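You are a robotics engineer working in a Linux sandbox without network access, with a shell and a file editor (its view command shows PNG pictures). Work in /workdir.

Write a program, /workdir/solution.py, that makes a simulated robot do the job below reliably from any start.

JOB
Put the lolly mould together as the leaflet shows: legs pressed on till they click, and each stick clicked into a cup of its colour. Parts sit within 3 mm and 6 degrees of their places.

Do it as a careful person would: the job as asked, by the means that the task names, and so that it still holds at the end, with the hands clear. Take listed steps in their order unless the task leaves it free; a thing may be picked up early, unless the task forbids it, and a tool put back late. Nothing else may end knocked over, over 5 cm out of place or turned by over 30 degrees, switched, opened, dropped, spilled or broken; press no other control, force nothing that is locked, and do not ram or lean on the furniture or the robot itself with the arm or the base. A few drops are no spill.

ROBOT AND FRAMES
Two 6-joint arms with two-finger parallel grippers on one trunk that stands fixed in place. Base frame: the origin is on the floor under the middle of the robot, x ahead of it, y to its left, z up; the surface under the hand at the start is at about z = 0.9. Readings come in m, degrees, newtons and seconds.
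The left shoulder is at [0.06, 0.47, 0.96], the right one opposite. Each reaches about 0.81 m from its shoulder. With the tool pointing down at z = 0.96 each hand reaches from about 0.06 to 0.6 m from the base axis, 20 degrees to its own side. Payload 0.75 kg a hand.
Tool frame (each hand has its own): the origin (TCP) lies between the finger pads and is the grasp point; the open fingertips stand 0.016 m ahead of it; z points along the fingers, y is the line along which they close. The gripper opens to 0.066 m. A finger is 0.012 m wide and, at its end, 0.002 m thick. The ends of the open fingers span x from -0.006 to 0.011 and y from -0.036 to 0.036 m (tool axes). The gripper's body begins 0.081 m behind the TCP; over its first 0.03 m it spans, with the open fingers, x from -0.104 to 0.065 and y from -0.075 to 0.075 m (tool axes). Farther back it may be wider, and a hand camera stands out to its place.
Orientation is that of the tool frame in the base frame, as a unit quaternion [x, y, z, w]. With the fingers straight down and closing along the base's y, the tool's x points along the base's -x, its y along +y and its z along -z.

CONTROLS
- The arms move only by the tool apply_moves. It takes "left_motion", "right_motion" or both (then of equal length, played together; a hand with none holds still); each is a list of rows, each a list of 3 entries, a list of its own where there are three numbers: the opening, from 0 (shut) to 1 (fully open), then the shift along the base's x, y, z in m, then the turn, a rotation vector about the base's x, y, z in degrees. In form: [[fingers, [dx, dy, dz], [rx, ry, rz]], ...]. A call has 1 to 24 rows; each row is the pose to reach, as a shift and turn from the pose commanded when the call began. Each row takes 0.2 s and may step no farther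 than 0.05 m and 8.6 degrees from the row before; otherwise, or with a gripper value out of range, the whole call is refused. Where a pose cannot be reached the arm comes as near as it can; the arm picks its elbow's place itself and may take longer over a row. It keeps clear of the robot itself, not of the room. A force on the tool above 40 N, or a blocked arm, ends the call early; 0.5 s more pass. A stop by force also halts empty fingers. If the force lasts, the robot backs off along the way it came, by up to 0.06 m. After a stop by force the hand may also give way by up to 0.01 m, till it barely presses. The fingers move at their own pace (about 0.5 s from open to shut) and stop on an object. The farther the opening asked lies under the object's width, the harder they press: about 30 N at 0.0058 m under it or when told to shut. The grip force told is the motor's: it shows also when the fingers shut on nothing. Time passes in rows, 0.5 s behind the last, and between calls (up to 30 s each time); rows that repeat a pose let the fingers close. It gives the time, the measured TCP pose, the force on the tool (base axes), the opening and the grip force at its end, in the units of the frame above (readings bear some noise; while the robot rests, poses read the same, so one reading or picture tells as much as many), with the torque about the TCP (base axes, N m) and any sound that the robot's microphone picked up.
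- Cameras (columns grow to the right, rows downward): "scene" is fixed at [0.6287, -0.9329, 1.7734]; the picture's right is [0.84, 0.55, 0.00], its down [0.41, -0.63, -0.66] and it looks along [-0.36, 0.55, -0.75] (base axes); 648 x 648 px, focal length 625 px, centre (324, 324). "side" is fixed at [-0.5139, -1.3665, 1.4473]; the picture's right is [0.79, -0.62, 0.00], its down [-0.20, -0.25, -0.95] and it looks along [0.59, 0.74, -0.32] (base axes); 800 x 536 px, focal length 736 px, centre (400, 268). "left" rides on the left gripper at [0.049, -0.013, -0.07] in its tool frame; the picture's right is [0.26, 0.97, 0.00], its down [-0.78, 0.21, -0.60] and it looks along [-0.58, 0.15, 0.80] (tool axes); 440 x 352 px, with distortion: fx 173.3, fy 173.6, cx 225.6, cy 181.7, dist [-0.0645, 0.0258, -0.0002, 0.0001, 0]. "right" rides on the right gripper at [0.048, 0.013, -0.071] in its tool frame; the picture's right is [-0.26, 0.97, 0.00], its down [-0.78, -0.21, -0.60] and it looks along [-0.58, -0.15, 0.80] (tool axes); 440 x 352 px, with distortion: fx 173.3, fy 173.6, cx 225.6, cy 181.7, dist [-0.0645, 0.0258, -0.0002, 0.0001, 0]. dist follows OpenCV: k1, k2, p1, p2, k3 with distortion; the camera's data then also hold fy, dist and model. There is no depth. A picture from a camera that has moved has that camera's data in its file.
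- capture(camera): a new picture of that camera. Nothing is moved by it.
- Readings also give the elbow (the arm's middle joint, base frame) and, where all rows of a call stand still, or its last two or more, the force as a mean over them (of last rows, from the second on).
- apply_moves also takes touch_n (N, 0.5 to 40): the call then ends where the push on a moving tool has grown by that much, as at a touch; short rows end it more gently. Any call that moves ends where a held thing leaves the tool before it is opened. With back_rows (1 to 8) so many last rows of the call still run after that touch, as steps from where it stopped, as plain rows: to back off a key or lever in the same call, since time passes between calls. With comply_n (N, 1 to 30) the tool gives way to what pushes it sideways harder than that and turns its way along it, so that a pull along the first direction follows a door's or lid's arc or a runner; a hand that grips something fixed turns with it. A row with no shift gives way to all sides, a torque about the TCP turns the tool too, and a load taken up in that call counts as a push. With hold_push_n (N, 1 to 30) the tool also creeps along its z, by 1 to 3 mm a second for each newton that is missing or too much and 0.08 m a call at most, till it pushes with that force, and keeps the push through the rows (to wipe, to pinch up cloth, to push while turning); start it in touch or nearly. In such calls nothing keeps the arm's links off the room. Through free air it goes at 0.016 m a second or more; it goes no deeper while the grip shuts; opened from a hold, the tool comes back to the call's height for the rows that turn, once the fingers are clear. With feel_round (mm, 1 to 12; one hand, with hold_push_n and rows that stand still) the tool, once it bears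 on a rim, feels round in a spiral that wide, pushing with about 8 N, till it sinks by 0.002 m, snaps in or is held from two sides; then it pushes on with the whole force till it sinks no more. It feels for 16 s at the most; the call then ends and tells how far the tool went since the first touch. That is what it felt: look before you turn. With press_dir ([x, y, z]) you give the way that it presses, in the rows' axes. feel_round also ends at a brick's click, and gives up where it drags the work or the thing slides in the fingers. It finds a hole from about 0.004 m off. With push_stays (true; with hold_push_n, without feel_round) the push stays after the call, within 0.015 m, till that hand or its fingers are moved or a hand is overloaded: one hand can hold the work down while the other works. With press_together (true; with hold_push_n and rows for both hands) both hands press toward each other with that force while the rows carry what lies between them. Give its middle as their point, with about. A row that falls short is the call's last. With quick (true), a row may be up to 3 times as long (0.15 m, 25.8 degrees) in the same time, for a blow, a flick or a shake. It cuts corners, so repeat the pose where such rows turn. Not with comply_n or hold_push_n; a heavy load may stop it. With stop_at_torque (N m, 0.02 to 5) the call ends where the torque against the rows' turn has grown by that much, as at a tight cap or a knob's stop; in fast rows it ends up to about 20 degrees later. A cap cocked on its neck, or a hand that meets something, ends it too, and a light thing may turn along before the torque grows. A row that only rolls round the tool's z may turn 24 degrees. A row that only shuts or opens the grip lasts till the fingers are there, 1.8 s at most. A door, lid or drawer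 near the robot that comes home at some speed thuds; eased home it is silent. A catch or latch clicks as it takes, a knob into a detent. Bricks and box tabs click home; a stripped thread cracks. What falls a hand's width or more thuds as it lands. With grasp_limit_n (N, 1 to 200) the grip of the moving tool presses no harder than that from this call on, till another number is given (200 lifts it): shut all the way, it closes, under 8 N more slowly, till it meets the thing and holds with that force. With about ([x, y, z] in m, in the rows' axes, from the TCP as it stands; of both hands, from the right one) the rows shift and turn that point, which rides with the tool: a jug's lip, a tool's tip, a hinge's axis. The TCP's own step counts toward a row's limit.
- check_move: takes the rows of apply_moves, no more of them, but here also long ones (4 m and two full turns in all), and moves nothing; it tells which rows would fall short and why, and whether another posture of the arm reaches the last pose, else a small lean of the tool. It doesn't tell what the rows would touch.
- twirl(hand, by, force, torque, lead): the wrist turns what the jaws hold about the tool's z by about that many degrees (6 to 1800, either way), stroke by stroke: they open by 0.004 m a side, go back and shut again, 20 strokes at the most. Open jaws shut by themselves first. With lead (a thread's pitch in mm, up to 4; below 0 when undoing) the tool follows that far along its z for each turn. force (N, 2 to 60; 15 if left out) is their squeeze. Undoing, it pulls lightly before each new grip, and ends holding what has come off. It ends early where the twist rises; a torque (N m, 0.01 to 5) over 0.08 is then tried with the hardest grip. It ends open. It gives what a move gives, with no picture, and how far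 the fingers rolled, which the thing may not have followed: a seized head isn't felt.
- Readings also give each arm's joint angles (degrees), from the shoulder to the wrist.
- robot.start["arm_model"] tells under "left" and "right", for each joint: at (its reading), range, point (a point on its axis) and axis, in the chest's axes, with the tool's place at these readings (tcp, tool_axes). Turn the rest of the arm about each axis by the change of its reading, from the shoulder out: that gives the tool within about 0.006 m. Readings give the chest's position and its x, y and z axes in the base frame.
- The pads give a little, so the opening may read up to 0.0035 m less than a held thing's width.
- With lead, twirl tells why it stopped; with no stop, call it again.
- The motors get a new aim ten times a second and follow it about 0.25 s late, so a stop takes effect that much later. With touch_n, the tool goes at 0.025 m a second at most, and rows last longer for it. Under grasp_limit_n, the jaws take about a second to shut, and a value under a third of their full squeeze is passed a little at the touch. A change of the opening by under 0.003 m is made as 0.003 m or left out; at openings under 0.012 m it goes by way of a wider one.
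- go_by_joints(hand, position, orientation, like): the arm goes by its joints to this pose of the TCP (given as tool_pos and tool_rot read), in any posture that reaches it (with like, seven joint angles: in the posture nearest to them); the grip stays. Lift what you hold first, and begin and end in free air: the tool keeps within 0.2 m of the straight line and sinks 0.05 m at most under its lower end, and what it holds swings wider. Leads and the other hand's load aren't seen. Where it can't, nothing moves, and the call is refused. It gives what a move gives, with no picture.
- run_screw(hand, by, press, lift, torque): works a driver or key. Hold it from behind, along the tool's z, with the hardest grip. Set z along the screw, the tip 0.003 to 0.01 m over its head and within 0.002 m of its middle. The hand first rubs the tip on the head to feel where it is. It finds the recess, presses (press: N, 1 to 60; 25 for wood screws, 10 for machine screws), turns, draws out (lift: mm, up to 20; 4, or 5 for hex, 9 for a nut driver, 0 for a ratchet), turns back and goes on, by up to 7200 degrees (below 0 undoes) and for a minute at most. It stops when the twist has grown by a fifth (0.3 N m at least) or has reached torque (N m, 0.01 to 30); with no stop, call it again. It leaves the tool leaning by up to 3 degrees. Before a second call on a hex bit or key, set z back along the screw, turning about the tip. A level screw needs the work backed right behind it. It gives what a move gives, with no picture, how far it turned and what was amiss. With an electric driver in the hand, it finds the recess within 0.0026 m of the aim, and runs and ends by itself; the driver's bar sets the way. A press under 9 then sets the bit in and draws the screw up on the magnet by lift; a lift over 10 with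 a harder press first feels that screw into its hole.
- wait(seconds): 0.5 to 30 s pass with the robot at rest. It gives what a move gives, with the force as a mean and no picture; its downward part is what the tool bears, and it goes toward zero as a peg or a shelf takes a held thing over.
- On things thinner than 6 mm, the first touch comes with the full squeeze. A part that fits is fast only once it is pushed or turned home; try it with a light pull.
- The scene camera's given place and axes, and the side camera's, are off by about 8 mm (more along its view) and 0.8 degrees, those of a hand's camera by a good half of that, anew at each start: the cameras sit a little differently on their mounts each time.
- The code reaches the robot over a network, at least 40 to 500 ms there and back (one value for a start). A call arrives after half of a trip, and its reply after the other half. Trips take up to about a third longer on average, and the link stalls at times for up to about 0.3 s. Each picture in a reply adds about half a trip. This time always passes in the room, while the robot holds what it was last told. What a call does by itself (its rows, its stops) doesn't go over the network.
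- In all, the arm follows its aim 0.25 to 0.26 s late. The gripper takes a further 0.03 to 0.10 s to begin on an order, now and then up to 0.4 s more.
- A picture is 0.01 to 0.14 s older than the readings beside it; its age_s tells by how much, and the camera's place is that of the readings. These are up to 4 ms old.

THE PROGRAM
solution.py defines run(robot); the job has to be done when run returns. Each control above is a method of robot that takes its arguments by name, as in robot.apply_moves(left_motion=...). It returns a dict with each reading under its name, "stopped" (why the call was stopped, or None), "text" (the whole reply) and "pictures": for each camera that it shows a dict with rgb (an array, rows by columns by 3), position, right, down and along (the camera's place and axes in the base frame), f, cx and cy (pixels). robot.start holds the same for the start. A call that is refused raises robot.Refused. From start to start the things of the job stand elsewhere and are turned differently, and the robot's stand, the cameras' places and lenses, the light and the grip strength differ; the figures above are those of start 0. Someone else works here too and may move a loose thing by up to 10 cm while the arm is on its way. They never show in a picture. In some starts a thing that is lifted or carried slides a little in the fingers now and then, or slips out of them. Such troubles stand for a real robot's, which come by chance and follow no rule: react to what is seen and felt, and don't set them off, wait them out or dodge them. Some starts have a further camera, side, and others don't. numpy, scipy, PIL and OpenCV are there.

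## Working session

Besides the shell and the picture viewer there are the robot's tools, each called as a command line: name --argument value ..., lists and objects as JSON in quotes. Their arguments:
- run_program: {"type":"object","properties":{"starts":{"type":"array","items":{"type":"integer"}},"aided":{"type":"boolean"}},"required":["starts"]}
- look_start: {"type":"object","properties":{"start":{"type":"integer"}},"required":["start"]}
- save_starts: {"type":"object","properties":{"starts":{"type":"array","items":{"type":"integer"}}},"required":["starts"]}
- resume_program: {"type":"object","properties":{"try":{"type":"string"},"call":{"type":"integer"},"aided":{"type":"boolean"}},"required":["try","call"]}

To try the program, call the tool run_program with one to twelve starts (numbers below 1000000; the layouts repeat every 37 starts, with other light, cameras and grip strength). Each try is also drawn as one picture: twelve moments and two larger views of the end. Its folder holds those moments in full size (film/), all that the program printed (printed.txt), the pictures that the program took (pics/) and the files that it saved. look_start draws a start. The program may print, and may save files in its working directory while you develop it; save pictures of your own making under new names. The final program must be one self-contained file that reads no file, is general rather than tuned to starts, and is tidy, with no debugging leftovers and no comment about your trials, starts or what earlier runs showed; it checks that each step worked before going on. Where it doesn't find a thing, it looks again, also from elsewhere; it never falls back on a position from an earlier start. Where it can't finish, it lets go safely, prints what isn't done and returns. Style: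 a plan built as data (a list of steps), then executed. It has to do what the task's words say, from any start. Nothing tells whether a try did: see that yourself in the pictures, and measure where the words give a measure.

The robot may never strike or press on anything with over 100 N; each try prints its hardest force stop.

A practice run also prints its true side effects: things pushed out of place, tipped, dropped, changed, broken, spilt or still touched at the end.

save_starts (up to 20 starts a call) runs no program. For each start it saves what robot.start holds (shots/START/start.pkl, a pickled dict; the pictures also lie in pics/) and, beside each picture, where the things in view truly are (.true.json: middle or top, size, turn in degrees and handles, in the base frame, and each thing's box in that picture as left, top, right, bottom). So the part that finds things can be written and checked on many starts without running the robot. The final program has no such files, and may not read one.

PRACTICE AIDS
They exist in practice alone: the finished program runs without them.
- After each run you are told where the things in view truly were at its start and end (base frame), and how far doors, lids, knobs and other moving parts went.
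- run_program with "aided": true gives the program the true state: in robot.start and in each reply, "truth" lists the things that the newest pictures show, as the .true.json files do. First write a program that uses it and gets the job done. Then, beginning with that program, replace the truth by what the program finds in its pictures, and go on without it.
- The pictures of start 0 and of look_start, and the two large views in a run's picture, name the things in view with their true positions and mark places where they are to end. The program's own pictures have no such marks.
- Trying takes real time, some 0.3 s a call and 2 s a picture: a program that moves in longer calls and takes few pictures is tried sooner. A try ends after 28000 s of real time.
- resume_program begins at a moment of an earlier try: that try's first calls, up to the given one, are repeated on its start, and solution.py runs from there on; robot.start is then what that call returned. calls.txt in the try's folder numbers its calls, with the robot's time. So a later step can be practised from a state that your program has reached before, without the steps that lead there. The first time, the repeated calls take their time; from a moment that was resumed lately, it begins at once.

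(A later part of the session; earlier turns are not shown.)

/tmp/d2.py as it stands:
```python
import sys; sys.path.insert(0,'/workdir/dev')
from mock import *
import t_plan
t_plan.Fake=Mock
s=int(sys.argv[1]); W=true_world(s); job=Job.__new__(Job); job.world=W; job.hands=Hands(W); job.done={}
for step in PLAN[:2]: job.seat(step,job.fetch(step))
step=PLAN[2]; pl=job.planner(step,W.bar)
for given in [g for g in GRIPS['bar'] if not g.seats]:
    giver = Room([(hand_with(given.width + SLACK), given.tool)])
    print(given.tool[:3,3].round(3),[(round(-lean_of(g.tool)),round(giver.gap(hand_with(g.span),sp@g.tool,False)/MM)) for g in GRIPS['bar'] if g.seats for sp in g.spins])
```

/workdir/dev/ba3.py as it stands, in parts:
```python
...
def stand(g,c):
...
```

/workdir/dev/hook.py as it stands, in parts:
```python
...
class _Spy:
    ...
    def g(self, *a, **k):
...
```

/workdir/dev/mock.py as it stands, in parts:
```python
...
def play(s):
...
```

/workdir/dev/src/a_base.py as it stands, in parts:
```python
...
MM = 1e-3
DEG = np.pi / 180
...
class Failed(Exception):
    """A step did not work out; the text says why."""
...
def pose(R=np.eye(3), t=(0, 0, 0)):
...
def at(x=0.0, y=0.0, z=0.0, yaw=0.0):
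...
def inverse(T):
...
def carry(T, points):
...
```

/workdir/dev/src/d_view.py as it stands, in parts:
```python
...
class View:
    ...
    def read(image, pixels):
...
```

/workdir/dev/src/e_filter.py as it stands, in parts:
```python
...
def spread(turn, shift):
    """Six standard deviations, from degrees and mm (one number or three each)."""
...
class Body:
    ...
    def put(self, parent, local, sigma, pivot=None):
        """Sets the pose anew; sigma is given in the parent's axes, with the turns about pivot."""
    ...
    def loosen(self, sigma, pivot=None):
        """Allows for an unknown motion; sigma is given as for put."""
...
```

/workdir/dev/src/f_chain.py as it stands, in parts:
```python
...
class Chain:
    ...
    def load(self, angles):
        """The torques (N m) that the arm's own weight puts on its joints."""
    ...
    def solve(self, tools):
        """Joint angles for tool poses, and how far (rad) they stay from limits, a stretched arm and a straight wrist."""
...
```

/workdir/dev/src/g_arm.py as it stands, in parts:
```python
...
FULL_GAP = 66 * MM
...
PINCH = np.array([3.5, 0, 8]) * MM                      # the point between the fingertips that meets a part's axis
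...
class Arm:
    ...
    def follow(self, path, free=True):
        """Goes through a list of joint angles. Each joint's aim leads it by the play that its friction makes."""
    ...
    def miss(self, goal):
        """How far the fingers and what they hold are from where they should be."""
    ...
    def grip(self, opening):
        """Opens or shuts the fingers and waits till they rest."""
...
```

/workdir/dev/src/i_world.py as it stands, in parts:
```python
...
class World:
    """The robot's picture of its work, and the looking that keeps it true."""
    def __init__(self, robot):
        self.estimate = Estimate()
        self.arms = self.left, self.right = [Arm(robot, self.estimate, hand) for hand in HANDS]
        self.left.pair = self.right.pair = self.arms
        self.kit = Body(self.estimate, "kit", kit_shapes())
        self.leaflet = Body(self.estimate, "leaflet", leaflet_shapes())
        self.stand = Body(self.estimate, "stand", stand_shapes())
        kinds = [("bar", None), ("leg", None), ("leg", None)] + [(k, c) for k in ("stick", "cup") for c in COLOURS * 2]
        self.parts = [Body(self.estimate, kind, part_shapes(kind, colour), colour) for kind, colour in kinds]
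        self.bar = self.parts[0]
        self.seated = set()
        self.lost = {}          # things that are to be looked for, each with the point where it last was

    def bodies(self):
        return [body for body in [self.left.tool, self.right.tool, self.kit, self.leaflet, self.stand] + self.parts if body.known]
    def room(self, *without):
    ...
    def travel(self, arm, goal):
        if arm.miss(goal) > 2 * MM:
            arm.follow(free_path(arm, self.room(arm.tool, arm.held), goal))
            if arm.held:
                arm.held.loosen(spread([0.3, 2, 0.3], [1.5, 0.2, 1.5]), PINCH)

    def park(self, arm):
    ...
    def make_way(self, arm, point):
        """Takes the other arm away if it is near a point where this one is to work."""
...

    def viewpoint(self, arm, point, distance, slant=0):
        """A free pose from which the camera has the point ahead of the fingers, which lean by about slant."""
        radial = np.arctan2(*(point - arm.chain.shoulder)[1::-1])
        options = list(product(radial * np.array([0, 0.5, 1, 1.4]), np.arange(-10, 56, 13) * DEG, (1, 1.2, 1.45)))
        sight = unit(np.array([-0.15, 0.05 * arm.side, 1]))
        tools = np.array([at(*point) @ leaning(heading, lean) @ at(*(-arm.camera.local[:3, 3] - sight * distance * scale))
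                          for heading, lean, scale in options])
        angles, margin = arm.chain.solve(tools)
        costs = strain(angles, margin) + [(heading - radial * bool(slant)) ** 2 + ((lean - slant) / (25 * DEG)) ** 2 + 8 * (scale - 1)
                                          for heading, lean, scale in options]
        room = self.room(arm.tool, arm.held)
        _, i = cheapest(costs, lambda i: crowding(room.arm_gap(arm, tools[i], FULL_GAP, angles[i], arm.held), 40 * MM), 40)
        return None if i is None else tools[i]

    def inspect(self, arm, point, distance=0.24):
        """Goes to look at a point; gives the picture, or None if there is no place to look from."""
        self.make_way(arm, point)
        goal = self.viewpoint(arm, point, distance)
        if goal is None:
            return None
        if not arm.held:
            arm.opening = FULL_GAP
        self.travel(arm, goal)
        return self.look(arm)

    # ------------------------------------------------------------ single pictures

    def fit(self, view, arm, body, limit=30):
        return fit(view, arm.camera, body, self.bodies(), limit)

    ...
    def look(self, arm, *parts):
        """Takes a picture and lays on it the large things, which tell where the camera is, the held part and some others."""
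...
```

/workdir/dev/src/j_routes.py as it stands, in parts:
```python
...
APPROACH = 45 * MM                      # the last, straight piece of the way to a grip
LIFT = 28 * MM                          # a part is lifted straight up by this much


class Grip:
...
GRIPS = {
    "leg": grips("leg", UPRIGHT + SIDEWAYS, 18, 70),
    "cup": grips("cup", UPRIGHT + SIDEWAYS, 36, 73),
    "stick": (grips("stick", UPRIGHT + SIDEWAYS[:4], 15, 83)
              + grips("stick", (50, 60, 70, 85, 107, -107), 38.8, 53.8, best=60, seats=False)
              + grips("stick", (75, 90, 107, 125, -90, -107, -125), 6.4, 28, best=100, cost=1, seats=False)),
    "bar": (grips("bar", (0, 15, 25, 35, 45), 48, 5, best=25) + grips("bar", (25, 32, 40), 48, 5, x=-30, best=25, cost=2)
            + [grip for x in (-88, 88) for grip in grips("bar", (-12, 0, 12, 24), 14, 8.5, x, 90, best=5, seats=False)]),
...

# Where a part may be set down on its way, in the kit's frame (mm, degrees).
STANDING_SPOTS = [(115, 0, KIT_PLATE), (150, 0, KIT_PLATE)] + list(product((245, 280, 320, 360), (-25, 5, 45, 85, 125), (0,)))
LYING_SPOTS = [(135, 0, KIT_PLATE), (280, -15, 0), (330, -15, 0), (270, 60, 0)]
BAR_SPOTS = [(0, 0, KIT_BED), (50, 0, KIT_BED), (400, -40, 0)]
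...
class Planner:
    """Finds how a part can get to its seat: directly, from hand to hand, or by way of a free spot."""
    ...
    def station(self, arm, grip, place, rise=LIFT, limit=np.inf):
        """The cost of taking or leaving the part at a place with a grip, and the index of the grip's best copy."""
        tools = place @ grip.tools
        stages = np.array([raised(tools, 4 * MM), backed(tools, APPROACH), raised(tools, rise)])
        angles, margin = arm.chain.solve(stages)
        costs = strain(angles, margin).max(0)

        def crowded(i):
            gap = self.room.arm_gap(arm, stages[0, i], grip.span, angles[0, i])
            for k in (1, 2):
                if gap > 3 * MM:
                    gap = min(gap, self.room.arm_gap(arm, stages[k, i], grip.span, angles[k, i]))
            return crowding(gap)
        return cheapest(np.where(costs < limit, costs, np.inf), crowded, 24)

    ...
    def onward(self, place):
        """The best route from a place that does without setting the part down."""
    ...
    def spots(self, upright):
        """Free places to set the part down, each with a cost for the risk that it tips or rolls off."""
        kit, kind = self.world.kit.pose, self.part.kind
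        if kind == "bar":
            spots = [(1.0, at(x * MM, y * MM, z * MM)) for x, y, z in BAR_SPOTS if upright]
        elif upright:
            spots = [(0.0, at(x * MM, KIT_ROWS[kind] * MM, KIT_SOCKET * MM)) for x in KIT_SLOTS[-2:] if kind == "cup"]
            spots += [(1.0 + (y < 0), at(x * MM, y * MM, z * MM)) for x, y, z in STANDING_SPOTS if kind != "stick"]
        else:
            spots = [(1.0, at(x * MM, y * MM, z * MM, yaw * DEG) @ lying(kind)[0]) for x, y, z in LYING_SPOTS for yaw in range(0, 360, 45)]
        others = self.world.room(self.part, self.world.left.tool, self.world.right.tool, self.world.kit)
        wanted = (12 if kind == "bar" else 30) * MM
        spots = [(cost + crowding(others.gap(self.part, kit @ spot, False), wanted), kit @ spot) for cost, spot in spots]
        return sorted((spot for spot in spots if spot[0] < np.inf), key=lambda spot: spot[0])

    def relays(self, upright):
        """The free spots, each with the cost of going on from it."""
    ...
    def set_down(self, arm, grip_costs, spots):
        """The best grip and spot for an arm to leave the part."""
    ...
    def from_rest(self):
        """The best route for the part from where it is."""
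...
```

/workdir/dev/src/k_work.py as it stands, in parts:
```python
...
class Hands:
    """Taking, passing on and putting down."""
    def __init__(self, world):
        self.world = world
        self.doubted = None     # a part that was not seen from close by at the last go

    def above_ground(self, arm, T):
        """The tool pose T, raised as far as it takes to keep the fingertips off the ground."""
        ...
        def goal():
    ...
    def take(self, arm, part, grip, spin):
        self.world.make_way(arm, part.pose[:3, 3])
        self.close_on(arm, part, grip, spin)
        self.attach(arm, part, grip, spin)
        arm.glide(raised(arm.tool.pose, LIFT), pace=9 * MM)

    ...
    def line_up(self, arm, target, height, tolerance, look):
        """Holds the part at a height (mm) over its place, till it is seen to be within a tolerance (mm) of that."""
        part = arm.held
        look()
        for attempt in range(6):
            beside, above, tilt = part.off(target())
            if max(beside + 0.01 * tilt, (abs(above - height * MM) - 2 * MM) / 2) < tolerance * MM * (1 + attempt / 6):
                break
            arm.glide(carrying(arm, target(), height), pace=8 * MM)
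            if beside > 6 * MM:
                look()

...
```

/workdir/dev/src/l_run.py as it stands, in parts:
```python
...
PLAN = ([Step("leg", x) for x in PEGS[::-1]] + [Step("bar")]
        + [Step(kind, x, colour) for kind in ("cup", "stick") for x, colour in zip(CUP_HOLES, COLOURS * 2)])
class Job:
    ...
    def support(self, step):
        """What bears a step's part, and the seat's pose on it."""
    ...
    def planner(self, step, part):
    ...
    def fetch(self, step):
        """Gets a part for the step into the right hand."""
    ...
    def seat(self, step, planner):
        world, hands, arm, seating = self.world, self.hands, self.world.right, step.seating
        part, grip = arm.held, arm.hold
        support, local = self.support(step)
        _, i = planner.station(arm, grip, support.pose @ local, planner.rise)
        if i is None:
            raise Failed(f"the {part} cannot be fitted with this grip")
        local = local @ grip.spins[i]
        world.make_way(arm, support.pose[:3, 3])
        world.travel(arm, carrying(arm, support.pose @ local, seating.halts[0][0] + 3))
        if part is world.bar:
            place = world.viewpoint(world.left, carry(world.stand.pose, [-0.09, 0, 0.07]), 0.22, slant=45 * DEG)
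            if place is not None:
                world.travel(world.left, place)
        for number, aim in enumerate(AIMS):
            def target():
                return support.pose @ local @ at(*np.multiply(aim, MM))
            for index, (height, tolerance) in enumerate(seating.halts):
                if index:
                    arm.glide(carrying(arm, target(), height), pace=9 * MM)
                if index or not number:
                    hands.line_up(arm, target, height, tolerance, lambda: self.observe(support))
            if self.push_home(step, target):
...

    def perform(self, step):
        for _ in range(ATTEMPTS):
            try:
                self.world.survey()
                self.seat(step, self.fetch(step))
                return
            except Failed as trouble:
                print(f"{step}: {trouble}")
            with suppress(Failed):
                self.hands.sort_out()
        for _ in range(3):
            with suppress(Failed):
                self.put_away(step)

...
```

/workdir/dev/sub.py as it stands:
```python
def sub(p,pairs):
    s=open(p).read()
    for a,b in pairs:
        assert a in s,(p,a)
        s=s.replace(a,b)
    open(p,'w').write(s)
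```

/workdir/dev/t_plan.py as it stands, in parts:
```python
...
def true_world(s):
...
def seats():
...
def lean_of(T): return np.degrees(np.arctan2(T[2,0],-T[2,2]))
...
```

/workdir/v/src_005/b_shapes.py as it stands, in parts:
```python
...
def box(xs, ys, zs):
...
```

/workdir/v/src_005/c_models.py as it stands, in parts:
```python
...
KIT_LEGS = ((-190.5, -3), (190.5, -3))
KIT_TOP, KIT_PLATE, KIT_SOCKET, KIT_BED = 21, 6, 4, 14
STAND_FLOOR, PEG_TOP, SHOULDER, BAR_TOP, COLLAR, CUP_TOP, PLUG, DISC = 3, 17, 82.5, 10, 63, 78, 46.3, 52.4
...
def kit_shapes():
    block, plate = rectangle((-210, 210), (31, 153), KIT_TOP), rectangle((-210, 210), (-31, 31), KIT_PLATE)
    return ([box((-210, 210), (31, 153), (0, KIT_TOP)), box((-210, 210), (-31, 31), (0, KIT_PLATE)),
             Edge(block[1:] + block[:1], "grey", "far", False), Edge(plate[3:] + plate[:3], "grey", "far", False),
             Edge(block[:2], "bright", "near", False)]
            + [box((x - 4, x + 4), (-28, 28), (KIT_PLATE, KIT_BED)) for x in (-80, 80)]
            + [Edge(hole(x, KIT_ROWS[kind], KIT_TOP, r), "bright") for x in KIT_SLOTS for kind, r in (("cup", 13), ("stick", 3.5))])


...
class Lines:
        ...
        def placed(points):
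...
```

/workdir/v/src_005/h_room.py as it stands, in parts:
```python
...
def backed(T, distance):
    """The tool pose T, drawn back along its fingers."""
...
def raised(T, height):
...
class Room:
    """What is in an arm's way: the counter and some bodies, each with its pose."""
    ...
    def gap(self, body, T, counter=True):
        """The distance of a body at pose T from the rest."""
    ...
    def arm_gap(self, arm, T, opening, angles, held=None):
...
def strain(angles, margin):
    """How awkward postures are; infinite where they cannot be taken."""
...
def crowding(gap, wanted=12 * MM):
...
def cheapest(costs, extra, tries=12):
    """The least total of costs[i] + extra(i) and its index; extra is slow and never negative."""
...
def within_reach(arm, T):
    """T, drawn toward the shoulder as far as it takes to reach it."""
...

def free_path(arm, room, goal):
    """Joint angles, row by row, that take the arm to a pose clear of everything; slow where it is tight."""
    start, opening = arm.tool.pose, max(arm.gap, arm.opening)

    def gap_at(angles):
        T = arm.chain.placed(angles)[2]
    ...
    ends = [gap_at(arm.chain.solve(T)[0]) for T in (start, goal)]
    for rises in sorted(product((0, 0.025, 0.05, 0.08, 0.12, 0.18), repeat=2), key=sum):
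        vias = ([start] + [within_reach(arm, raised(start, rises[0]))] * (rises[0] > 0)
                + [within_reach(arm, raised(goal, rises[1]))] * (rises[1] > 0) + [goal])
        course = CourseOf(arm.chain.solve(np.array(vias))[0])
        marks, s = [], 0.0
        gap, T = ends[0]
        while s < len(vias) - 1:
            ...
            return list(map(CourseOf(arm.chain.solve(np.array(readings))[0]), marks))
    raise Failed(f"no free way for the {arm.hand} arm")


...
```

```bash
cd /workdir/dev; sed -i 's/(25, 32, 40), 48, 5, x=-30, best=25, cost=2/(28, 34, 40), 48, 5, x=-44, best=25, cost=3/' src/j_routes.py; python3 /tmp/d2.py 32 | head -4 | cut -c120-; python3 /tmp/d1.py 32 | sed -n '2p;5p'; (python3 mock.py 0 1 2 3 4 6 7 8 9 10 11 12 13 14 15 16 17 18 > /tmp/m1.txt 2>&1 &); timeout 560 python3 mock.py 32 23 19 20 21 22 24 25 26 27 28 29 30 31 33 34 35 36 > /tmp/m2.txt 2>&1; cat /tmp/m1.txt /tmp/m2.txt
```

```text
 (45, 8), (28, -37), (28, 5), (34, -34), (34, 12), (40, -34), (40, 25)]
 (45, 9), (28, -24), (28, 7), (34, -31), (34, 15), (40, -30), (40, 25)]
 (45, 7), (28, -35), (28, 4), (34, -37), (34, 12), (40, -36), (40, 25)]
 (45, 8), (28, -29), (28, 5), (34, -32), (34, 13), (40, -25), (40, 25)]
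{25: np.float64(2.8), 35: np.float64(0.9), 28: np.float64(3.5), 34: np.float64(5.7)}
[inf, inf, np.float64(15.6), np.float64(9.1), np.float64(16.1), inf, inf, inf]
0 cpu 29 calls 230 pics 72 robot 501 s []
1 cpu 40 calls 251 pics 78 robot 560 s []
2 cpu 41 calls 255 pics 78 robot 570 s []
3 cpu 37 calls 239 pics 74 robot 535 s []
4 cpu 28 calls 228 pics 72 robot 494 s []
6 cpu 21 calls 213 pics 68 robot 468 s []
7 cpu 27 calls 252 pics 76 robot 558 s []
8 cpu 31 calls 256 pics 78 robot 572 s []
9 cpu 26 calls 239 pics 74 robot 520 s []
10 cpu 28 calls 245 pics 76 robot 543 s []
11 cpu 28 calls 231 pics 72 robot 515 s []
12 cpu 40 calls 243 pics 76 robot 550 s []
13 cpu 45 calls 245 pics 76 robot 533 s []
14 cpu 42 calls 264 pics 80 robot 581 s []
32 cpu 39 calls 276 pics 82 robot 654 s []
23 cpu 37 calls 243 pics 76 robot 552 s []
19 cpu 30 calls 237 pics 74 robot 516 s []
20 cpu 37 calls 224 pics 70 robot 501 s []
21 cpu 1 calls 12 pics 3 robot 26 s ['leg at -146 mm: no leg could be taken @fetch>choose']
22 cpu 1 calls 12 pics 3 robot 25 s ['leg at -146 mm: no leg could be taken @fetch>choose']
24 cpu 36 calls 233 pics 72 robot 531 s []
25 cpu 15 calls 148 pics 52 robot 329 s ['yellow stick at -66 mm: no free way for the left arm @fetch>hand_over>park>travel>free_path']
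26 cpu 41 calls 248 pics 76 robot 548 s []
27 cpu 28 calls 243 pics 74 robot 541 s []
28 cpu 26 calls 238 pics 74 robot 522 s []
29 cpu 26 calls 229 pics 72 robot 511 s []
30 cpu 29 calls 249 pics 76 robot 536 s []
31 cpu 36 calls 224 pics 70 robot 506 s []
33 cpu 5 calls 17 pics 4 robot 36 s ['leg at -146 mm: no free way for the left arm @fetch>set_down>travel>free_path']
34 cpu 39 calls 247 pics 76 robot 544 s []
35 cpu 31 calls 217 pics 70 robot 480 s []
36 cpu 38 calls 237 pics 74 robot 523 s []
```

```bash
cd /workdir/dev; cat /tmp/m1.txt | tail -4; cat > /tmp/d4.py <<'E'
import sys; sys.path.insert(0,'/workdir/dev')
from mock import *
import t_plan
t_plan.Fake=Mock
s=int(sys.argv[1]); W=true_world(s); job=Job.__new__(Job); job.world=W; job.hands=Hands(W); job.done={}
K=inverse(W.kit.pose)
print('loose',[(str(p),(K@p.pose)[:3,3].round(3)) for p in W.parts if p.kind in('cup','stick') and p.pose[2,3]<.9035 or abs(p.pose[2,2])<.5])
for step in PLAN[:1]: job.seat(step,job.fetch(step))
step=PLAN[1]; part=[p for p in W.parts if p.kind=='leg' and p not in W.seated][0]; pl=job.planner(step,part)
print({round(-lean_of(g.tool)):round(c,1) for g,c in pl.seat_costs.items()})
for arm in W.arms:
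    print(arm.hand,[(round(-lean_of(g.tool)),round(float(pl.station(arm,g,part.pose)[0]),1)) for g in GRIPS['leg']])
print('relays',[(round(float(c),1),(K@s)[:3,3].round(3)) for c,s in pl.relays(True)])
r=pl.from_rest(); print(r.cost,r.then,r.arm and r.arm.hand,r.grip and lean_of(r.grip.tool), r.spot is not None and (K@r.spot)[:3,3])
E
for s in 21 22 33; do python3 /tmp/d4.py $s; done
```

```text
11 cpu 28 calls 231 pics 72 robot 515 s []
12 cpu 40 calls 243 pics 76 robot 550 s []
13 cpu 45 calls 245 pics 76 robot 533 s []
14 cpu 42 calls 264 pics 80 robot 581 s []
loose [('teal stick', array([ 0.38 , -0.062,  0.036])), ('pink cup', array([ 0.259, -0.011, -0.   ])), ('teal cup', array([ 0.039,  0.2  , -0.   ]))]
{10: np.float64(1.5), 22: np.float64(0.3), 32: np.float64(0.0), 42: np.float64(0.3), 50: np.float64(1.8), 57: np.float64(3.5), -68: np.float64(12.5), -58: np.float64(7.2), 66: np.float64(5.5), 74: np.float64(7.7)}
left [(10, 0.0), (22, 0.0), (32, 0.0), (42, 0.0), (50, 0.6), (57, 1.6), (-68, 0.7), (-58, 0.6), (66, 1.7), (74, 2.0), (90, 2.4), (-90, inf)]
right [(10, inf), (22, inf), (32, inf), (42, inf), (50, inf), (57, inf), (-68, inf), (-58, inf), (66, inf), (74, inf), (90, inf), (-90, inf)]
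relays []
inf None None None False
loose [('pink cup', array([ 0.265, -0.057, -0.   ])), ('yellow cup', array([ 0.026,  0.183, -0.   ]))]
{10: np.float64(1.5), 22: np.float64(0.3), 32: np.float64(0.0), 42: np.float64(0.4), 50: np.float64(2.3), 57: np.float64(3.5), -68: np.float64(7.8), -58: np.float64(7.0), 66: np.float64(5.3), 74: np.float64(7.5)}
left [(10, 0.0), (22, 0.0), (32, 0.0), (42, 0.0), (50, 1.0), (57, 1.6), (-68, 1.0), (-58, 0.6), (66, 1.8), (74, 2.0), (90, 2.7), (-90, inf)]
right [(10, inf), (22, inf), (32, inf), (42, inf), (50, inf), (57, inf), (-68, inf), (-58, inf), (66, inf), (74, inf), (90, inf), (-90, inf)]
relays [(1.0, array([0.36 , 0.125, 0.   ])), (1.0, array([0.32 , 0.125, 0.   ])), (1.0, array([0.245, 0.125, 0.   ])), (1.0, array([0.28 , 0.125, 0.   ])), (6.6, array([ 0.36 , -0.025,  0.   ]))]
inf None None None False
loose [('yellow stick', array([ 0.426, -0.02 ,  0.036])), ('pink cup', array([ 0.012,  0.196, -0.   ])), ('teal cup', array([ 0.274,  0.004, -0.   ]))]
{10: np.float64(1.5), 22: np.float64(0.3), 32: np.float64(0.0), 42: np.float64(0.4), 50: np.float64(2.4), 57: np.float64(3.5), -68: np.float64(7.8), -58: np.float64(7.0), 66: np.float64(5.4), 74: np.float64(7.5)}
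left [(10, 0.0), (22, 0.0), (32, 0.0), (42, 0.0), (50, 0.6), (57, 1.6), (-68, 0.7), (-58, 0.6), (66, 1.8), (74, 2.0), (90, 2.6), (-90, inf)]
right [(10, inf), (22, inf), (32, inf), (42, inf), (50, inf), (57, inf), (-68, inf), (-58, inf), (66, inf), (74, inf), (90, inf), (-90, inf)]
relays [(1.0, array([0.36 , 0.005, 0.   ])), (2.0, array([ 0.36 , -0.025,  0.   ])), (2.1, array([ 0.32 , -0.025,  0.   ])), (2.3, array([0.32 , 0.005, 0.   ])), (5.3, array([ 0.245, -0.025,  0.   ]))]
8.83437418653989 set down left -50.0 [ 0.32  -0.025  0.   ]
```

```bash
cd /workdir/dev; cat /tmp/m1.txt | tail -4; grep -n -i "spot" /workdir/v/src_005/j_routes.py | head -20; python3 - <<'E'
import sys; sys.path.insert(0,'/workdir/dev')
from t_plan import *
import matplotlib
E
```

```text
12 cpu 40 calls 243 pics 76 robot 550 s []
13 cpu 45 calls 245 pics 76 robot 533 s []
14 cpu 42 calls 264 pics 80 robot 581 s []
15 cpu 53 calls 261 pics 78 robot 580 s []
40:    def __init__(self, cost=np.inf, arm=None, grip=None, spin=None, then=None, spot=None):
41:        self.cost, self.arm, self.grip, self.spin, self.then, self.spot = cost, arm, grip, spin, then, spot
49:    """Finds how a part can get to its seat: directly, from hand to hand, or by way of a free spot."""
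120:    def spots(self, upright):
124:            spots = [(1.0, at(x * MM, y * MM, KIT_PLATE * MM)) for x, y in product((115, 150), (0,))]
125:            spots += [(0.0, at(x * MM, KIT_ROWS["cup"] * MM, KIT_SOCKET * MM)) for x in KIT_SLOTS[-2:] if kind == "cup"]
126:            spots += [(1.0 + (y < 0), at(x * MM, y * MM)) for x, y in product((245, 280, 320, 360), (-25, 5, 45, 85, 125))]
128:            spots = [(1.0, at(x * MM, y * MM, z * MM) @ rest) for x, y, z in ((135, 0, KIT_PLATE), (280, -15, 0), (330, -15, 0), (270, 60, 0))
131:        spots = [(cost + crowding(others.gap(self.part, kit @ spot, False), 30 * MM), kit @ spot) for cost, spot in spots]
132:        return [spot for spot in spots if spot[0] < np.inf]
135:        """The best grip and spot for an arm to leave the part where it can go on from."""
136:        spots = [(cost + self.onward(spot).cost, spot) for cost, spot in self.spots(upright)]
138:        for cost, spot in sorted(spots, key=lambda pair: pair[0]):
140:                route = self.pick(arm, {grip: cost + extra for grip, extra in grip_costs.items()}, spot, "set down")
142:                    best, route.spot = route, spot @ route.spinTraceback (most recent call last):
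  File "<stdin>", line 3, in <module>
ModuleNotFoundError: No module named 'matplotlib'
```

```bash
cd /workdir/dev; pkill -f mock.py; cat > /tmp/d5.py <<'E'
import sys; sys.path.insert(0,'/workdir/dev')
from t_plan import *
import lib
cands=[(190.5,-3,KIT_PLATE),(188,55,KIT_TOP),(188,90,KIT_TOP),(188,130,KIT_TOP),(100,-55,0),(140,-55,0),(180,-55,0),(220,-50,0),(235,-15,0),(235,25,0),(235,65,0),(235,105,0),(280,-50,0),(280,-10,0),(280,30,0),(320,-40,0),(320,0,0)]
for s in map(int,sys.argv[1:]):
    W=true_world(s); legs=sorted([p for p in W.parts if p.kind=='leg'],key=lambda p:p.pose[1,3]); S=seats()
    legs[0].put(W.stand,S[0][2],spread(0,0)); part=legs[1]
    pl=Planner(W,part,W.stand.pose@S[1][2],.036)
    others=W.room(part,W.left.tool,W.right.tool,W.kit); out=[]
    picks={g:pl.station(W.left,g,part.pose)[0] for g in GRIPS['leg']}; costs={g:g.cost+c for g,c in picks.items() if c<np.inf}
    for x,y,z in cands:
        spot=W.kit.pose@at(x*MM,y*MM,z*MM); c=crowding(others.gap(part,spot,False),.03)
        if c<np.inf: c+=pl.onward(spot).cost
        if c<np.inf: c=pl.set_down(W.left,costs,[(c,spot)]).cost
        out.append('%3.0f'%c if c<np.inf else '  .')
    print('%2d'%s,''.join(out),flush=True)
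E
(python3 /tmp/d5.py $(seq 0 18) > /tmp/m1.txt &) ; python3 /tmp/d5.py $(seq 19 36) > /tmp/m2.txt; sleep 8; cat /tmp/m1.txt /tmp/m2.txt
```

```text
 0   2  1  0  0  1  1  1  0  3  3  3  3  .  .  .  2  4
 1   2  4  1  4  1  1  1  1  .  4  5  7  .  5  .  5  5
 2   2  1  1  5  1  1  1  0  .  .  .  .  .  .  .  .  3
 3   2  4  1  3  1  1  1  0  0  0  0  0  .  7  .  .  9
 4   2  4  1  0  1  1  1  2  .  .  .  .  5  .  .  0  4
 5   2  1  1  5  2  2  .  7  0  0  0  0  2  2  .  .  .
 6   2  6  3  6  1  1  1  5  .  .  .  .  .  .  .  .  .
 7   2  4  1  3  1  1  1  0  0  0  1  1  0  0  .  0  0
 8   2  1  1  3  1  1  1  0  0  1  1  2  .  0  .  .  5
 9   2  4  1  0  1  1  1  2  .  .  .  .  5  .  .  0  1
10   2  1  1  3  1  1  1  1  0  3  5  4  .  .  .  .  .
11   2  1  3  4  1  1  1  2  1  .  .  .  .  7  .  6 11
12   2  4  2  5  1  1  1  0  0  0  1  3  5  .  .  .  .
13   2  4  1  0  1  1  1  0  0  .  .  .  1  1  .  . 14
14   2  5  1  5  2  1  1  0  0  .  .  .  0  0  .  0  3
15   2  1  1  3  1  3  .  .  2  .  .  .  .  .  .  1  3
16   2  1  1  4  1  1  1  0  0  .  .  .  0  1  .  1  5
17   2  4  1  4  1  1  1  0  0  1  .  .  0  0  2  0  0
18   2  1  0  3  1  1  1  0  0  0  0  0  0  0  3  0  1
19   2  4  1  4  1  1  1  0  0  0  0  0  0  .  .  6  .
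20   2  1  1  4  1  1  1  0  0  2  .  .  .  .  .  .  4
21   2  4  1  4  1  1  1  0  .  6  .  .  3  .  6  .  .
22   2  5  2  2  1  1  1  2  .  .  .  9  .  .  .  4  .
23   2  4  2  5  1  1  1  0  0  0  1  3  0  1  2  1  .
24   2  1  3  8  1  1  1  .  .  .  .  .  .  5  .  4 12
25   2  1  1  1  1  1  1  0  0  4  .  .  .  .  .  .  .
26   2  4  1  0  1  1  1  0  0  .  .  .  0  1  .  0  5
27   2  1  1  3  1  1  1  0  0  1  2  3  0  0  .  0  2
28   2  1  0  0  1  1  1  5  2  1  4  2  .  .  .  2  .
29   2  1  2  2  1  1  1  0  0  0  .  .  0  1  .  3  5
30   2  4  1  0  1  1  1  .  .  .  2  0  .  .  .  .  .
31   2  4  1  4  1  1  1  0  .  .  0  1  0  .  7  0  1
32   2  3  5 13  4  2  2  0  0  4  .  .  .  .  .  .  5
33   2  1  1  4  1  1  1  0  2  2  .  .  0  .  .  1  7
34   2  4  1  4  1  1  1  0  0  .  .  .  0  0  .  .  2
35   2  4  1  4  1  1  1  0  0  .  .  .  0  1  .  2  6
36   2  1  1  3  1  1  1  0  0  0  4  .  .  .  .  .  .
```

```bash
cd /workdir/dev; python3 - <<'E'
import pickle,glob,numpy as np,cv2
L=pickle.load(open(glob.glob('/workdir/runs/005_start5/log.pkl')[0],'rb'))
P=[(e['n'],c,p['rgb']) for e in L if e['kind']=='capture' for c,p in e['reply']['pictures'].items()]
print([(n,c[0]) for n,c,_ in P][:60])
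sel=[p for p in P if 40<p[0]<130][::3][:12]
ims=[cv2.putText(np.ascontiguousarray(p[2][...,::-1]),str(p[0]),(5,20),0,.7,(0,0,255),2) for p in sel]
ims+= [ims[0]*0]*(-len(ims)%4)
cv2.imwrite('/workdir/v/a.png',np.vstack([np.hstack(ims[i:i+4]) for i in range(0,len(ims),4)]))
E
```

```text
[(3, 'l'), (5, 'r'), (7, 'l'), (10, 'r'), (12, 'r'), (18, 'r'), (20, 'r'), (23, 'r'), (25, 'r'), (29, 'r'), (31, 'l'), (37, 'l'), (46, 'r'), (48, 'r'), (53, 'r'), (55, 'r'), (59, 'r'), (61, 'r'), (65, 'r'), (67, 'l'), (73, 'l'), (75, 'r'), (77, 'r'), (85, 'r'), (87, 'r'), (91, 'r'), (94, 'r'), (96, 'l'), (98, 'l'), (103, 'l'), (112, 'r'), (118, 'r'), (121, 'r'), (123, 'r'), (126, 'r'), (128, 'l'), (130, 'l'), (136, 'l'), (145, 'r'), (147, 'r'), (152, 'r'), (155, 'r'), (158, 'r'), (161, 'r'), (163, 'r'), (165, 'r'), (167, 'r'), (173, 'r'), (176, 'r'), (178, 'r'), (181, 'r'), (183, 'l'), (185, 'l'), (190, 'l'), (199, 'r'), (207, 'r'), (211, 'r'), (213, 'r'), (216, 'r'), (218, 'l')]
```

View /workdir/v/a.png

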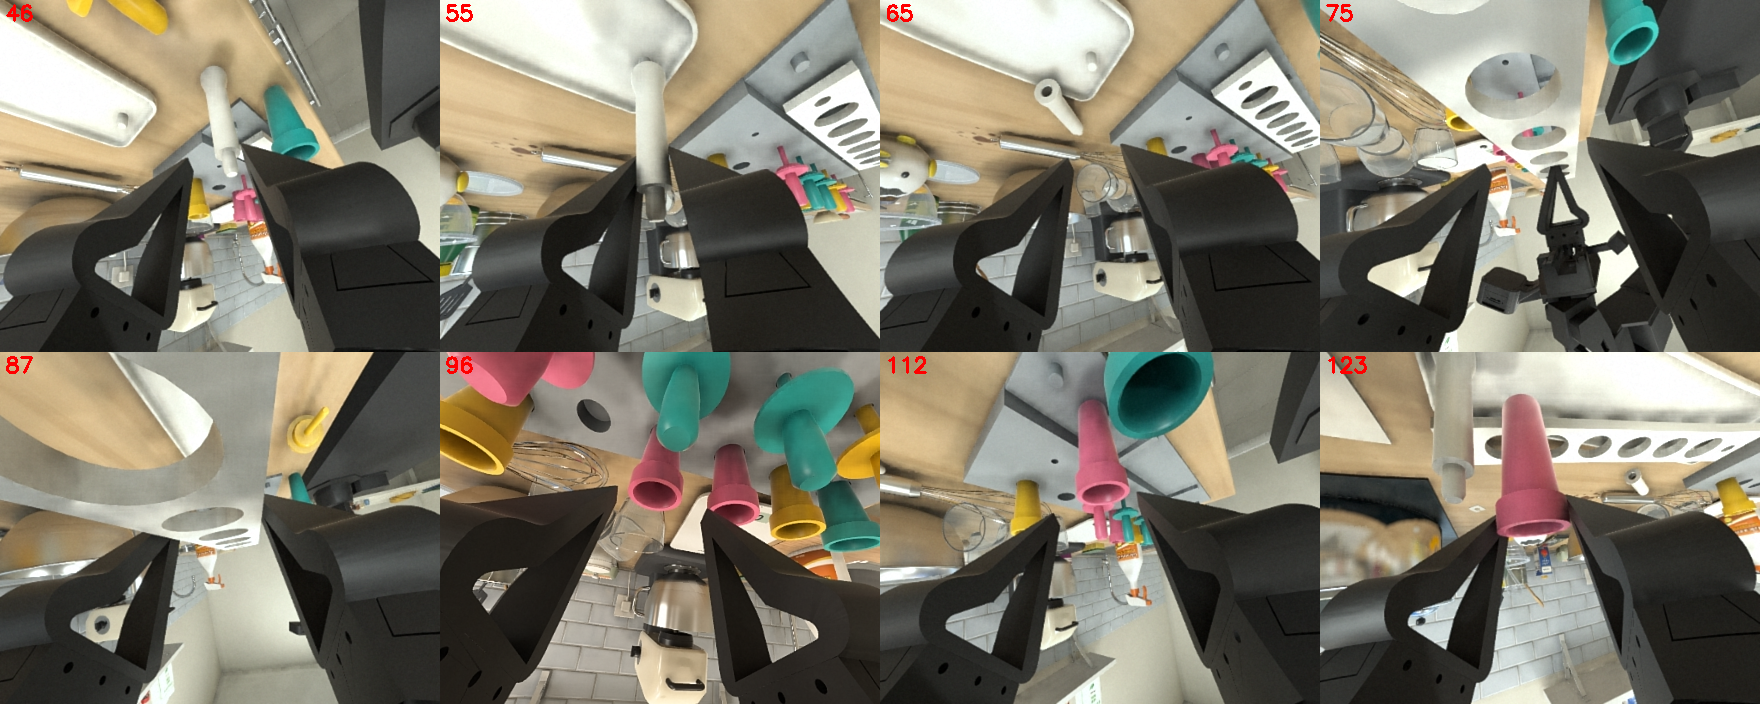

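```bash
cd /workdir/dev; python3 - <<'E'
from sub import sub
sub('src/c_models.py',[('''            + [box((x - 4, x + 4), (-28, 28), (KIT_PLATE, KIT_BED)) for x in (-80, 80)]
''','''            + [box((x - 4, x + 4), (-28, 28), (KIT_PLATE, KIT_BED)) for x in (-80, 80)]
            + [box((x - 4, x + 4), (y - 4, y + 4), (KIT_PLATE, PEG_TOP)) for x, y in KIT_LEGS]
''')])
sub('src/j_routes.py',[('''STANDING_SPOTS = [(115, 0, KIT_PLATE), (150, 0, KIT_PLATE)] + list(product((245, 280, 320, 360), (-25, 5, 45, 85, 125), (0,)))
''','''STANDING_SPOTS = ([(115, 0, KIT_PLATE), (150, 0, KIT_PLATE), (186, 60, KIT_TOP), (186, 90, KIT_TOP), (175, -52, 0), (225, -45, 0)]
                  + list(product((240, 280, 320, 360), (-25, 5, 45, 85, 125), (0,))))
'''),('''(1.0 + (y < 0), at(x * MM, y * MM, z * MM)) for x, y, z in STANDING''','''(1 + max(0, -y / 20), at(x * MM, y * MM, z * MM)) for x, y, z in STANDING'''),
('(mm, degrees).','(mm).')])
E
cat > /tmp/d6.py <<'E'
import sys; sys.path.insert(0,'/workdir/dev')
from mock import *
import t_plan, lib
t_plan.Fake=Mock
_fp=lib.free_path
def fp(arm,room,goal):
    try: return _fp(arm,room,goal)
    except Failed:
        W=arm.W; print('FAIL',arm.hand,'held',arm.held,'\nstart',arm.tool.pose.round(3),'\ngoal',goal.round(3))
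        op=max(arm.gap,arm.opening)
        for nm,T in (('start',arm.tool.pose),('goal',goal)):
            a,m=arm.chain.solve(T); print(nm,a/DEG,m/DEG,[(str(b),round(Room([(b,b.pose),(W.leaflet,W.leaflet.pose)]).arm_gap(arm,T,op,a,arm.held)/MM)) for b in W.bodies() if b not in (arm.tool,arm.held)])
        A=arm.chain.solve(np.array([arm.tool.pose,goal]))[0]
        for s in np.linspace(0,1,21):
            a=A[0]+s*(A[1]-A[0]); T=arm.chain.placed(a)[2]; g=[(round(Room([(b,b.pose),(W.leaflet,W.leaflet.pose)]).arm_gap(arm,T,op,a,arm.held)/MM),str(b)) for b in W.bodies() if b not in (arm.tool,arm.held)]
            print('%.2f'%s,T[:3,3].round(3),min(g))
        raise
lib.free_path=fp
_i=World.__init__
def i(self,r):
    _i(self,r)
    for a in self.arms: a.W=self
World.__init__=i
for s in map(int,sys.argv[1:]): play(s)
E
python3 /tmp/d6.py 33 > /tmp/m1.txt & python3 /tmp/d6.py 25 ; wait; cat /tmp/m1.txt
```

```text
25 cpu 39 calls 209 pics 68 robot 464 s []
FAIL left held None 
start [[-0.868  0.479  0.131  0.27 ]
 [ 0.474  0.878 -0.072  0.33 ]
 [-0.149  0.    -0.989  1.14 ]
 [ 0.     0.     0.     1.   ]] 
goal [[-0.483  0.539  0.69   0.277]
 [ 0.309  0.842 -0.442 -0.14 ]
 [-0.819  0.    -0.574  1.066]
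 [ 0.     0.     0.     1.   ]]
start [ 34.323 -23.827  98.559  -0.851  96.761   5.468] 29.239014674826574 [('tool', 226), ('kit', 202), ('leaflet', 226), ('stand', 226), ('bar', 226), ('leg', 226), ('leg', 226), ('pink stick', 226), ('yellow stick', 226), ('teal stick', 226), ('pink stick', 226), ('yellow stick', 226), ('teal stick', 226), ('pink cup', 226), ('yellow cup', 226), ('teal cup', 226), ('pink cup', 226), ('yellow cup', 226), ('teal cup', 226)]
goal [ 81.316  36.898  49.921 -45.548  59.499  60.487] 18.690234912563174 [('tool', 27), ('kit', 127), ('leaflet', 151), ('stand', 135), ('bar', 45), ('leg', 151), ('leg', 151), ('pink stick', 151), ('yellow stick', 151), ('teal stick', 151), ('pink stick', 151), ('yellow stick', 151), ('teal stick', 151), ('pink cup', 151), ('yellow cup', 151), ('teal cup', 151), ('pink cup', 151), ('yellow cup', 151), ('teal cup', 63)]
0.00 [0.27 0.33 1.14] (202, 'kit')
0.05 [0.286 0.315 1.141] (203, 'kit')
0.10 [0.3   0.299 1.142] (203, 'kit')
0.15 [0.314 0.281 1.142] (202, 'kit')
0.20 [0.326 0.262 1.141] (202, 'kit')
0.25 [0.338 0.241 1.14 ] (186, 'tool')
0.30 [0.347 0.22  1.139] (171, 'tool')
0.35 [0.356 0.197 1.137] (155, 'tool')
0.40 [0.362 0.173 1.135] (138, 'tool')
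0.45 [0.367 0.148 1.132] (121, 'tool')
0.50 [0.369 0.122 1.129] (104, 'tool')
0.55 [0.37  0.096 1.125] (81, 'tool')
0.60 [0.369 0.07  1.12 ] (65, 'tool')
0.65 [0.365 0.043 1.116] (52, 'tool')
0.70 [0.36  0.015 1.11 ] (41, 'tool')
0.75 [ 0.352 -0.012  1.104] (26, 'tool')
0.80 [ 0.341 -0.038  1.098] (10, 'tool')
0.85 [ 0.329 -0.065  1.091] (3, 'tool')
0.90 [ 0.314 -0.091  1.083] (4, 'tool')
0.95 [ 0.297 -0.116  1.075] (15, 'tool')
1.00 [ 0.277 -0.14   1.066] (27, 'tool')
33 cpu 9 calls 46 pics 11 robot 98 s ['bar at 0 mm: no free way for the left arm @seat>travel>fp>free_path']
```

```bash
cd /workdir/dev; python3 - <<'E'
from sub import sub
sub('src/h_room.py',[('''def free_path(arm, room, goal):
    """Joint angles, row by row, that take the arm to a pose clear of everything; slow where it is tight."""
''','''# Ways to leave a pose and to arrive at one: how far the tool is raised, and drawn back along its fingers.
DETOURS = [(0, 0), (0.025, 0), (0.05, 0), (0.01, 0.06), (0.08, 0), (0.12, 0), (0.04, 0.12), (0.18, 0), (0.12, 0.15)]


def free_path(arm, room, goal):
    """Joint angles, row by row, that take the arm to a pose clear of everything, slowly where it is tight; or None."""
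'''),
('''    for rises in sorted(product((0, 0.025, 0.05, 0.08, 0.12, 0.18), repeat=2), key=sum):
        vias = ([start] + [within_reach(arm, raised(start, rises[0]))] * (rises[0] > 0)
                + [within_reach(arm, raised(goal, rises[1]))] * (rises[1] > 0) + [goal])
''','''    for detours in sorted(product(DETOURS, repeat=2), key=np.sum):
        vias = [start] + [within_reach(arm, raised(backed(T, back), rise))
                          for T, (rise, back) in zip((start, goal), detours) if rise] + [goal]
'''),
('''    raise Failed(f"no free way for the {arm.hand} arm")
''','''    return None
''')])
sub('src/i_world.py',[('''        if arm.miss(goal) > 2 * MM:
            arm.follow(free_path(arm, self.room(arm.tool, arm.held), goal))
            if arm.held:
                arm.held.loosen(spread([0.3, 2, 0.3], [1.5, 0.2, 1.5]), PINCH)
''','''        """Goes to a pose by a free way."""
        if not self.try_travel(arm, goal):
            raise Failed(f"no free way for the {arm.hand} arm")

    def try_travel(self, arm, goal):
        path = free_path(arm, self.room(arm.tool, arm.held), goal) if arm.miss(goal) > 2 * MM else []
        if path:
            arm.follow(path)
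            if arm.held:
                arm.held.loosen(spread([0.3, 2, 0.3], [1.5, 0.2, 1.5]), PINCH)
        return path is not None
'''),
('''    def viewpoint(self, arm, point, distance, slant=0):
        """A free pose from which the camera has the point ahead of the fingers, which lean by about slant."""
''','''    def face(self, arm, point, distance, slant=0):
        """Goes where the camera has the point ahead of the fingers, which lean by about slant. Tells whether it could."""
'''),
('''        _, i = cheapest(costs, lambda i: crowding(room.arm_gap(arm, tools[i], FULL_GAP, angles[i], arm.held), 40 * MM), 40)
        return None if i is None else tools[i]
''','''        if not arm.held:
            arm.opening = FULL_GAP
        for _ in range(4):
            _, i = cheapest(costs, lambda i: crowding(room.arm_gap(arm, tools[i], FULL_GAP, angles[i], arm.held), 55 * MM), 40)
            if i is None or self.try_travel(arm, tools[i]):
                return i is not None
            costs[i] = np.inf
        return False
'''),
('''        goal = self.viewpoint(arm, point, distance)
        if goal is None:
            return None
        if not arm.held:
            arm.opening = FULL_GAP
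        self.travel(arm, goal)
        return self.look(arm)
''','''        return self.look(arm) if self.face(arm, point, distance) else None
''')])
sub('src/l_run.py',[('''            place = world.viewpoint(world.left, carry(world.stand.pose, [-0.09, 0, 0.07]), 0.22, slant=45 * DEG)
            if place is not None:
                world.travel(world.left, place)
''','''            world.face(world.left, carry(world.stand.pose, [-0.09, 0, 0.07]), 0.22, slant=45 * DEG)
''')])
E
(timeout 570 python3 mock.py 33 21 0 1 2 3 4 6 7 8 9 10 11 12 > /tmp/m1.txt 2>&1 &); timeout 570 python3 mock.py 25 22 32 23 16 17 18 19 20 24 26 27 28 29  > /tmp/m2.txt 2>&1; cat /tmp/m1.txt /tmp/m2.txt
```

```text
33 cpu 54 calls 217 pics 68 robot 487 s []
21 cpu 34 calls 248 pics 76 robot 548 s []
0 cpu 30 calls 230 pics 72 robot 502 s []
1 cpu 6 calls 15 pics 4 robot 30 s ['leg at -146 mm: no free way for the left arm @fetch>set_down>travel']
2 cpu 40 calls 253 pics 78 robot 567 s []
3 cpu 35 calls 239 pics 74 robot 536 s []
4 cpu 27 calls 226 pics 72 robot 490 s []
6 cpu 27 calls 211 pics 68 robot 467 s []
7 cpu 34 calls 252 pics 76 robot 559 s []
8 cpu 46 calls 258 pics 78 robot 572 s []
9 cpu 44 calls 239 pics 74 robot 523 s []
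10 cpu 43 calls 245 pics 76 robot 543 s []
11 cpu 51 calls 230 pics 72 robot 514 s []
12 cpu 43 calls 243 pics 76 robot 550 s []
25 cpu 42 calls 210 pics 68 robot 466 s []
22 cpu 30 calls 227 pics 72 robot 501 s []
32 cpu 43 calls 274 pics 82 robot 651 s []
23 cpu 40 calls 244 pics 76 robot 555 s []
16 cpu 34 calls 237 pics 74 robot 526 s []
17 cpu 37 calls 261 pics 78 robot 572 s []
18 cpu 45 calls 232 pics 72 robot 522 s []
19 cpu 35 calls 238 pics 74 robot 518 s []
20 cpu 46 calls 224 pics 70 robot 501 s []
24 cpu 48 calls 230 pics 72 robot 523 s []
26 cpu 72 calls 248 pics 76 robot 549 s []
27 cpu 37 calls 241 pics 74 robot 538 s []
28 cpu 35 calls 238 pics 74 robot 523 s []
```

```bash
cd /workdir/dev; python3 - <<'E'
s=open('/tmp/d6.py').read()
s=s.replace('''    try: return _fp(arm,room,goal)
    except Failed:
''','''    r=_fp(arm,room,goal)
    if r is not None: return r
    else:
''').replace("        raise\n","")
s=s.replace("[(str(b),round(Room([(b,b.pose),(W.leaflet,W.leaflet.pose)]).arm_gap(arm,T,op,a,arm.held)/MM)) for b in W.bodies() if b not in (arm.tool,arm.held)])","sorted([(round(Room([(b,b.pose),(W.leaflet,W.leaflet.pose)]).arm_gap(arm,T,op,a,arm.held)/MM),str(b)) for b in W.bodies() if b not in (arm.tool,arm.held)])[:3])").replace('linspace(0,1,21)','linspace(0,1,11)')
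open('/tmp/d6.py','w').write(s)
E
python3 /tmp/d6.py 1
```

```text
FAIL left held leg 
start [[-0.826  0.225  0.516  0.383]
 [ 0.191  0.974 -0.119  0.369]
 [-0.53  -0.    -0.848  1.013]
 [ 0.     0.     0.     1.   ]] 
goal [[-0.62   0.682  0.388  0.489]
 [ 0.578  0.731 -0.361 -0.004]
 [-0.53  -0.    -0.848  1.03 ]
 [ 0.     0.     0.     1.   ]]
start [ 19.345 -21.908 127.057  -4.913  43.157   8.95 ] 33.15744574323643 [(17, 'kit'), (19, 'bar'), (37, 'leaflet')]
goal [48.85  39.668 41.448 -3.363 67.098  6.246] 10.222900775617031 [(16, 'yellow stick'), (19, 'yellow cup'), (30, 'kit')]
0.00 [0.383 0.369 1.013] (17, 'kit')
0.10 [0.41  0.339 1.029] (8, 'pink stick')
0.20 [0.435 0.307 1.042] (5, 'pink stick')
0.30 [0.457 0.271 1.052] (-9, 'yellow stick')
0.40 [0.475 0.233 1.058] (13, 'pink cup')
0.50 [0.489 0.194 1.061] (1, 'pink cup')
0.60 [0.498 0.154 1.061] (0, 'pink cup')
0.70 [0.503 0.113 1.057] (-3, 'teal cup')
0.80 [0.503 0.073 1.051] (-4, 'teal cup')
0.90 [0.498 0.034 1.042] (-9, 'yellow cup')
1.00 [ 0.489 -0.004  1.03 ] (16, 'yellow stick')
1 cpu 6 calls 15 pics 4 robot 30 s ['leg at -146 mm: no free way for the left arm @fetch>set_down>travel']
```

```bash
cd /workdir/dev; python3 - <<'E'
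from sub import sub
sub('src/j_routes.py',[('''        costs = strain(angles, margin).max(0)

        def crowded(i):
            gap = self''','''        costs = strain(angles, margin).max(0) + 3 * (arm.chain.solve(raised(tools, OVERHEAD))[1] < 0)
        for setback in self.world.setbacks:
            costs = costs + 5 * (np.linalg.norm((tools - setback)[:, :3] * [1, 1, 1, 15], axis=(1, 2)) < 0.4)

        def crowded(i):
            gap = self'''),
('''LIFT = 28 * MM                          # a part is lifted straight up by this much
''','''LIFT = 28 * MM                          # a part is lifted straight up by this much
OVERHEAD = 95 * MM                      # and by this much to pass over the others
''')])
sub('src/i_world.py',[('''        self.lost = {}          # things that are to be looked for, each with the point where it last was
''','''        self.lost = {}          # things that are to be looked for, each with the point where it last was
        self.setbacks = []      # tool poses at which the present step has gone wrong
''')])
sub('src/k_work.py',[('''        self.doubted = None     # a part that was not seen from close by at the last go
''','''        self.doubted = None     # a part that was not seen from close by at the last go
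        self.aim = np.eye(4)    # the tool pose at which a part was last to be taken or left
'''),
('''        self.world.make_way(arm, part.pose[:3, 3])
        self.close_on''','''        self.aim = part.pose @ spin @ grip.tool
        self.world.make_way(arm, part.pose[:3, 3])
        self.close_on'''),
('''        part = arm.held
        self.world.make_way(arm, spot[:3, 3])
''','''        part, self.aim = arm.held, spot @ arm.hold.tool
        self.world.make_way(arm, spot[:3, 3])
''')])
sub('src/l_run.py',[('''        local = local @ grip.spins[i]
''','''        local = local @ grip.spins[i]
        hands.aim = support.pose @ local @ grip.tool
'''),
('''    def perform(self, step):
''','''    def perform(self, step):
        self.world.setbacks = []
'''),
('''                print(f"{step}: {trouble}")
''','''                print(f"{step}: {trouble}")
            self.world.setbacks.append(self.hands.aim)
''')])
E
(timeout 570 python3 mock.py 1 13 14 15 5 30 > /tmp/m1.txt 2>&1 &); timeout 570 python3 mock.py 29 31 34 35 36 32  > /tmp/m2.txt 2>&1; sleep 20; cat /tmp/m1.txt /tmp/m2.txt
```

```text
1 cpu 47 calls 260 pics 80 robot 582 s []
13 cpu 44 calls 244 pics 76 robot 536 s []
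14 cpu 45 calls 263 pics 80 robot 587 s []
15 cpu 44 calls 260 pics 78 robot 573 s []
5 cpu 41 calls 259 pics 78 robot 578 s []
29 cpu 38 calls 236 pics 74 robot 526 s []
31 cpu 36 calls 224 pics 70 robot 508 s []
34 cpu 42 calls 247 pics 76 robot 546 s []
35 cpu 33 calls 218 pics 70 robot 484 s []
36 cpu 33 calls 238 pics 74 robot 525 s []
32 cpu 46 calls 274 pics 82 robot 652 s []
```

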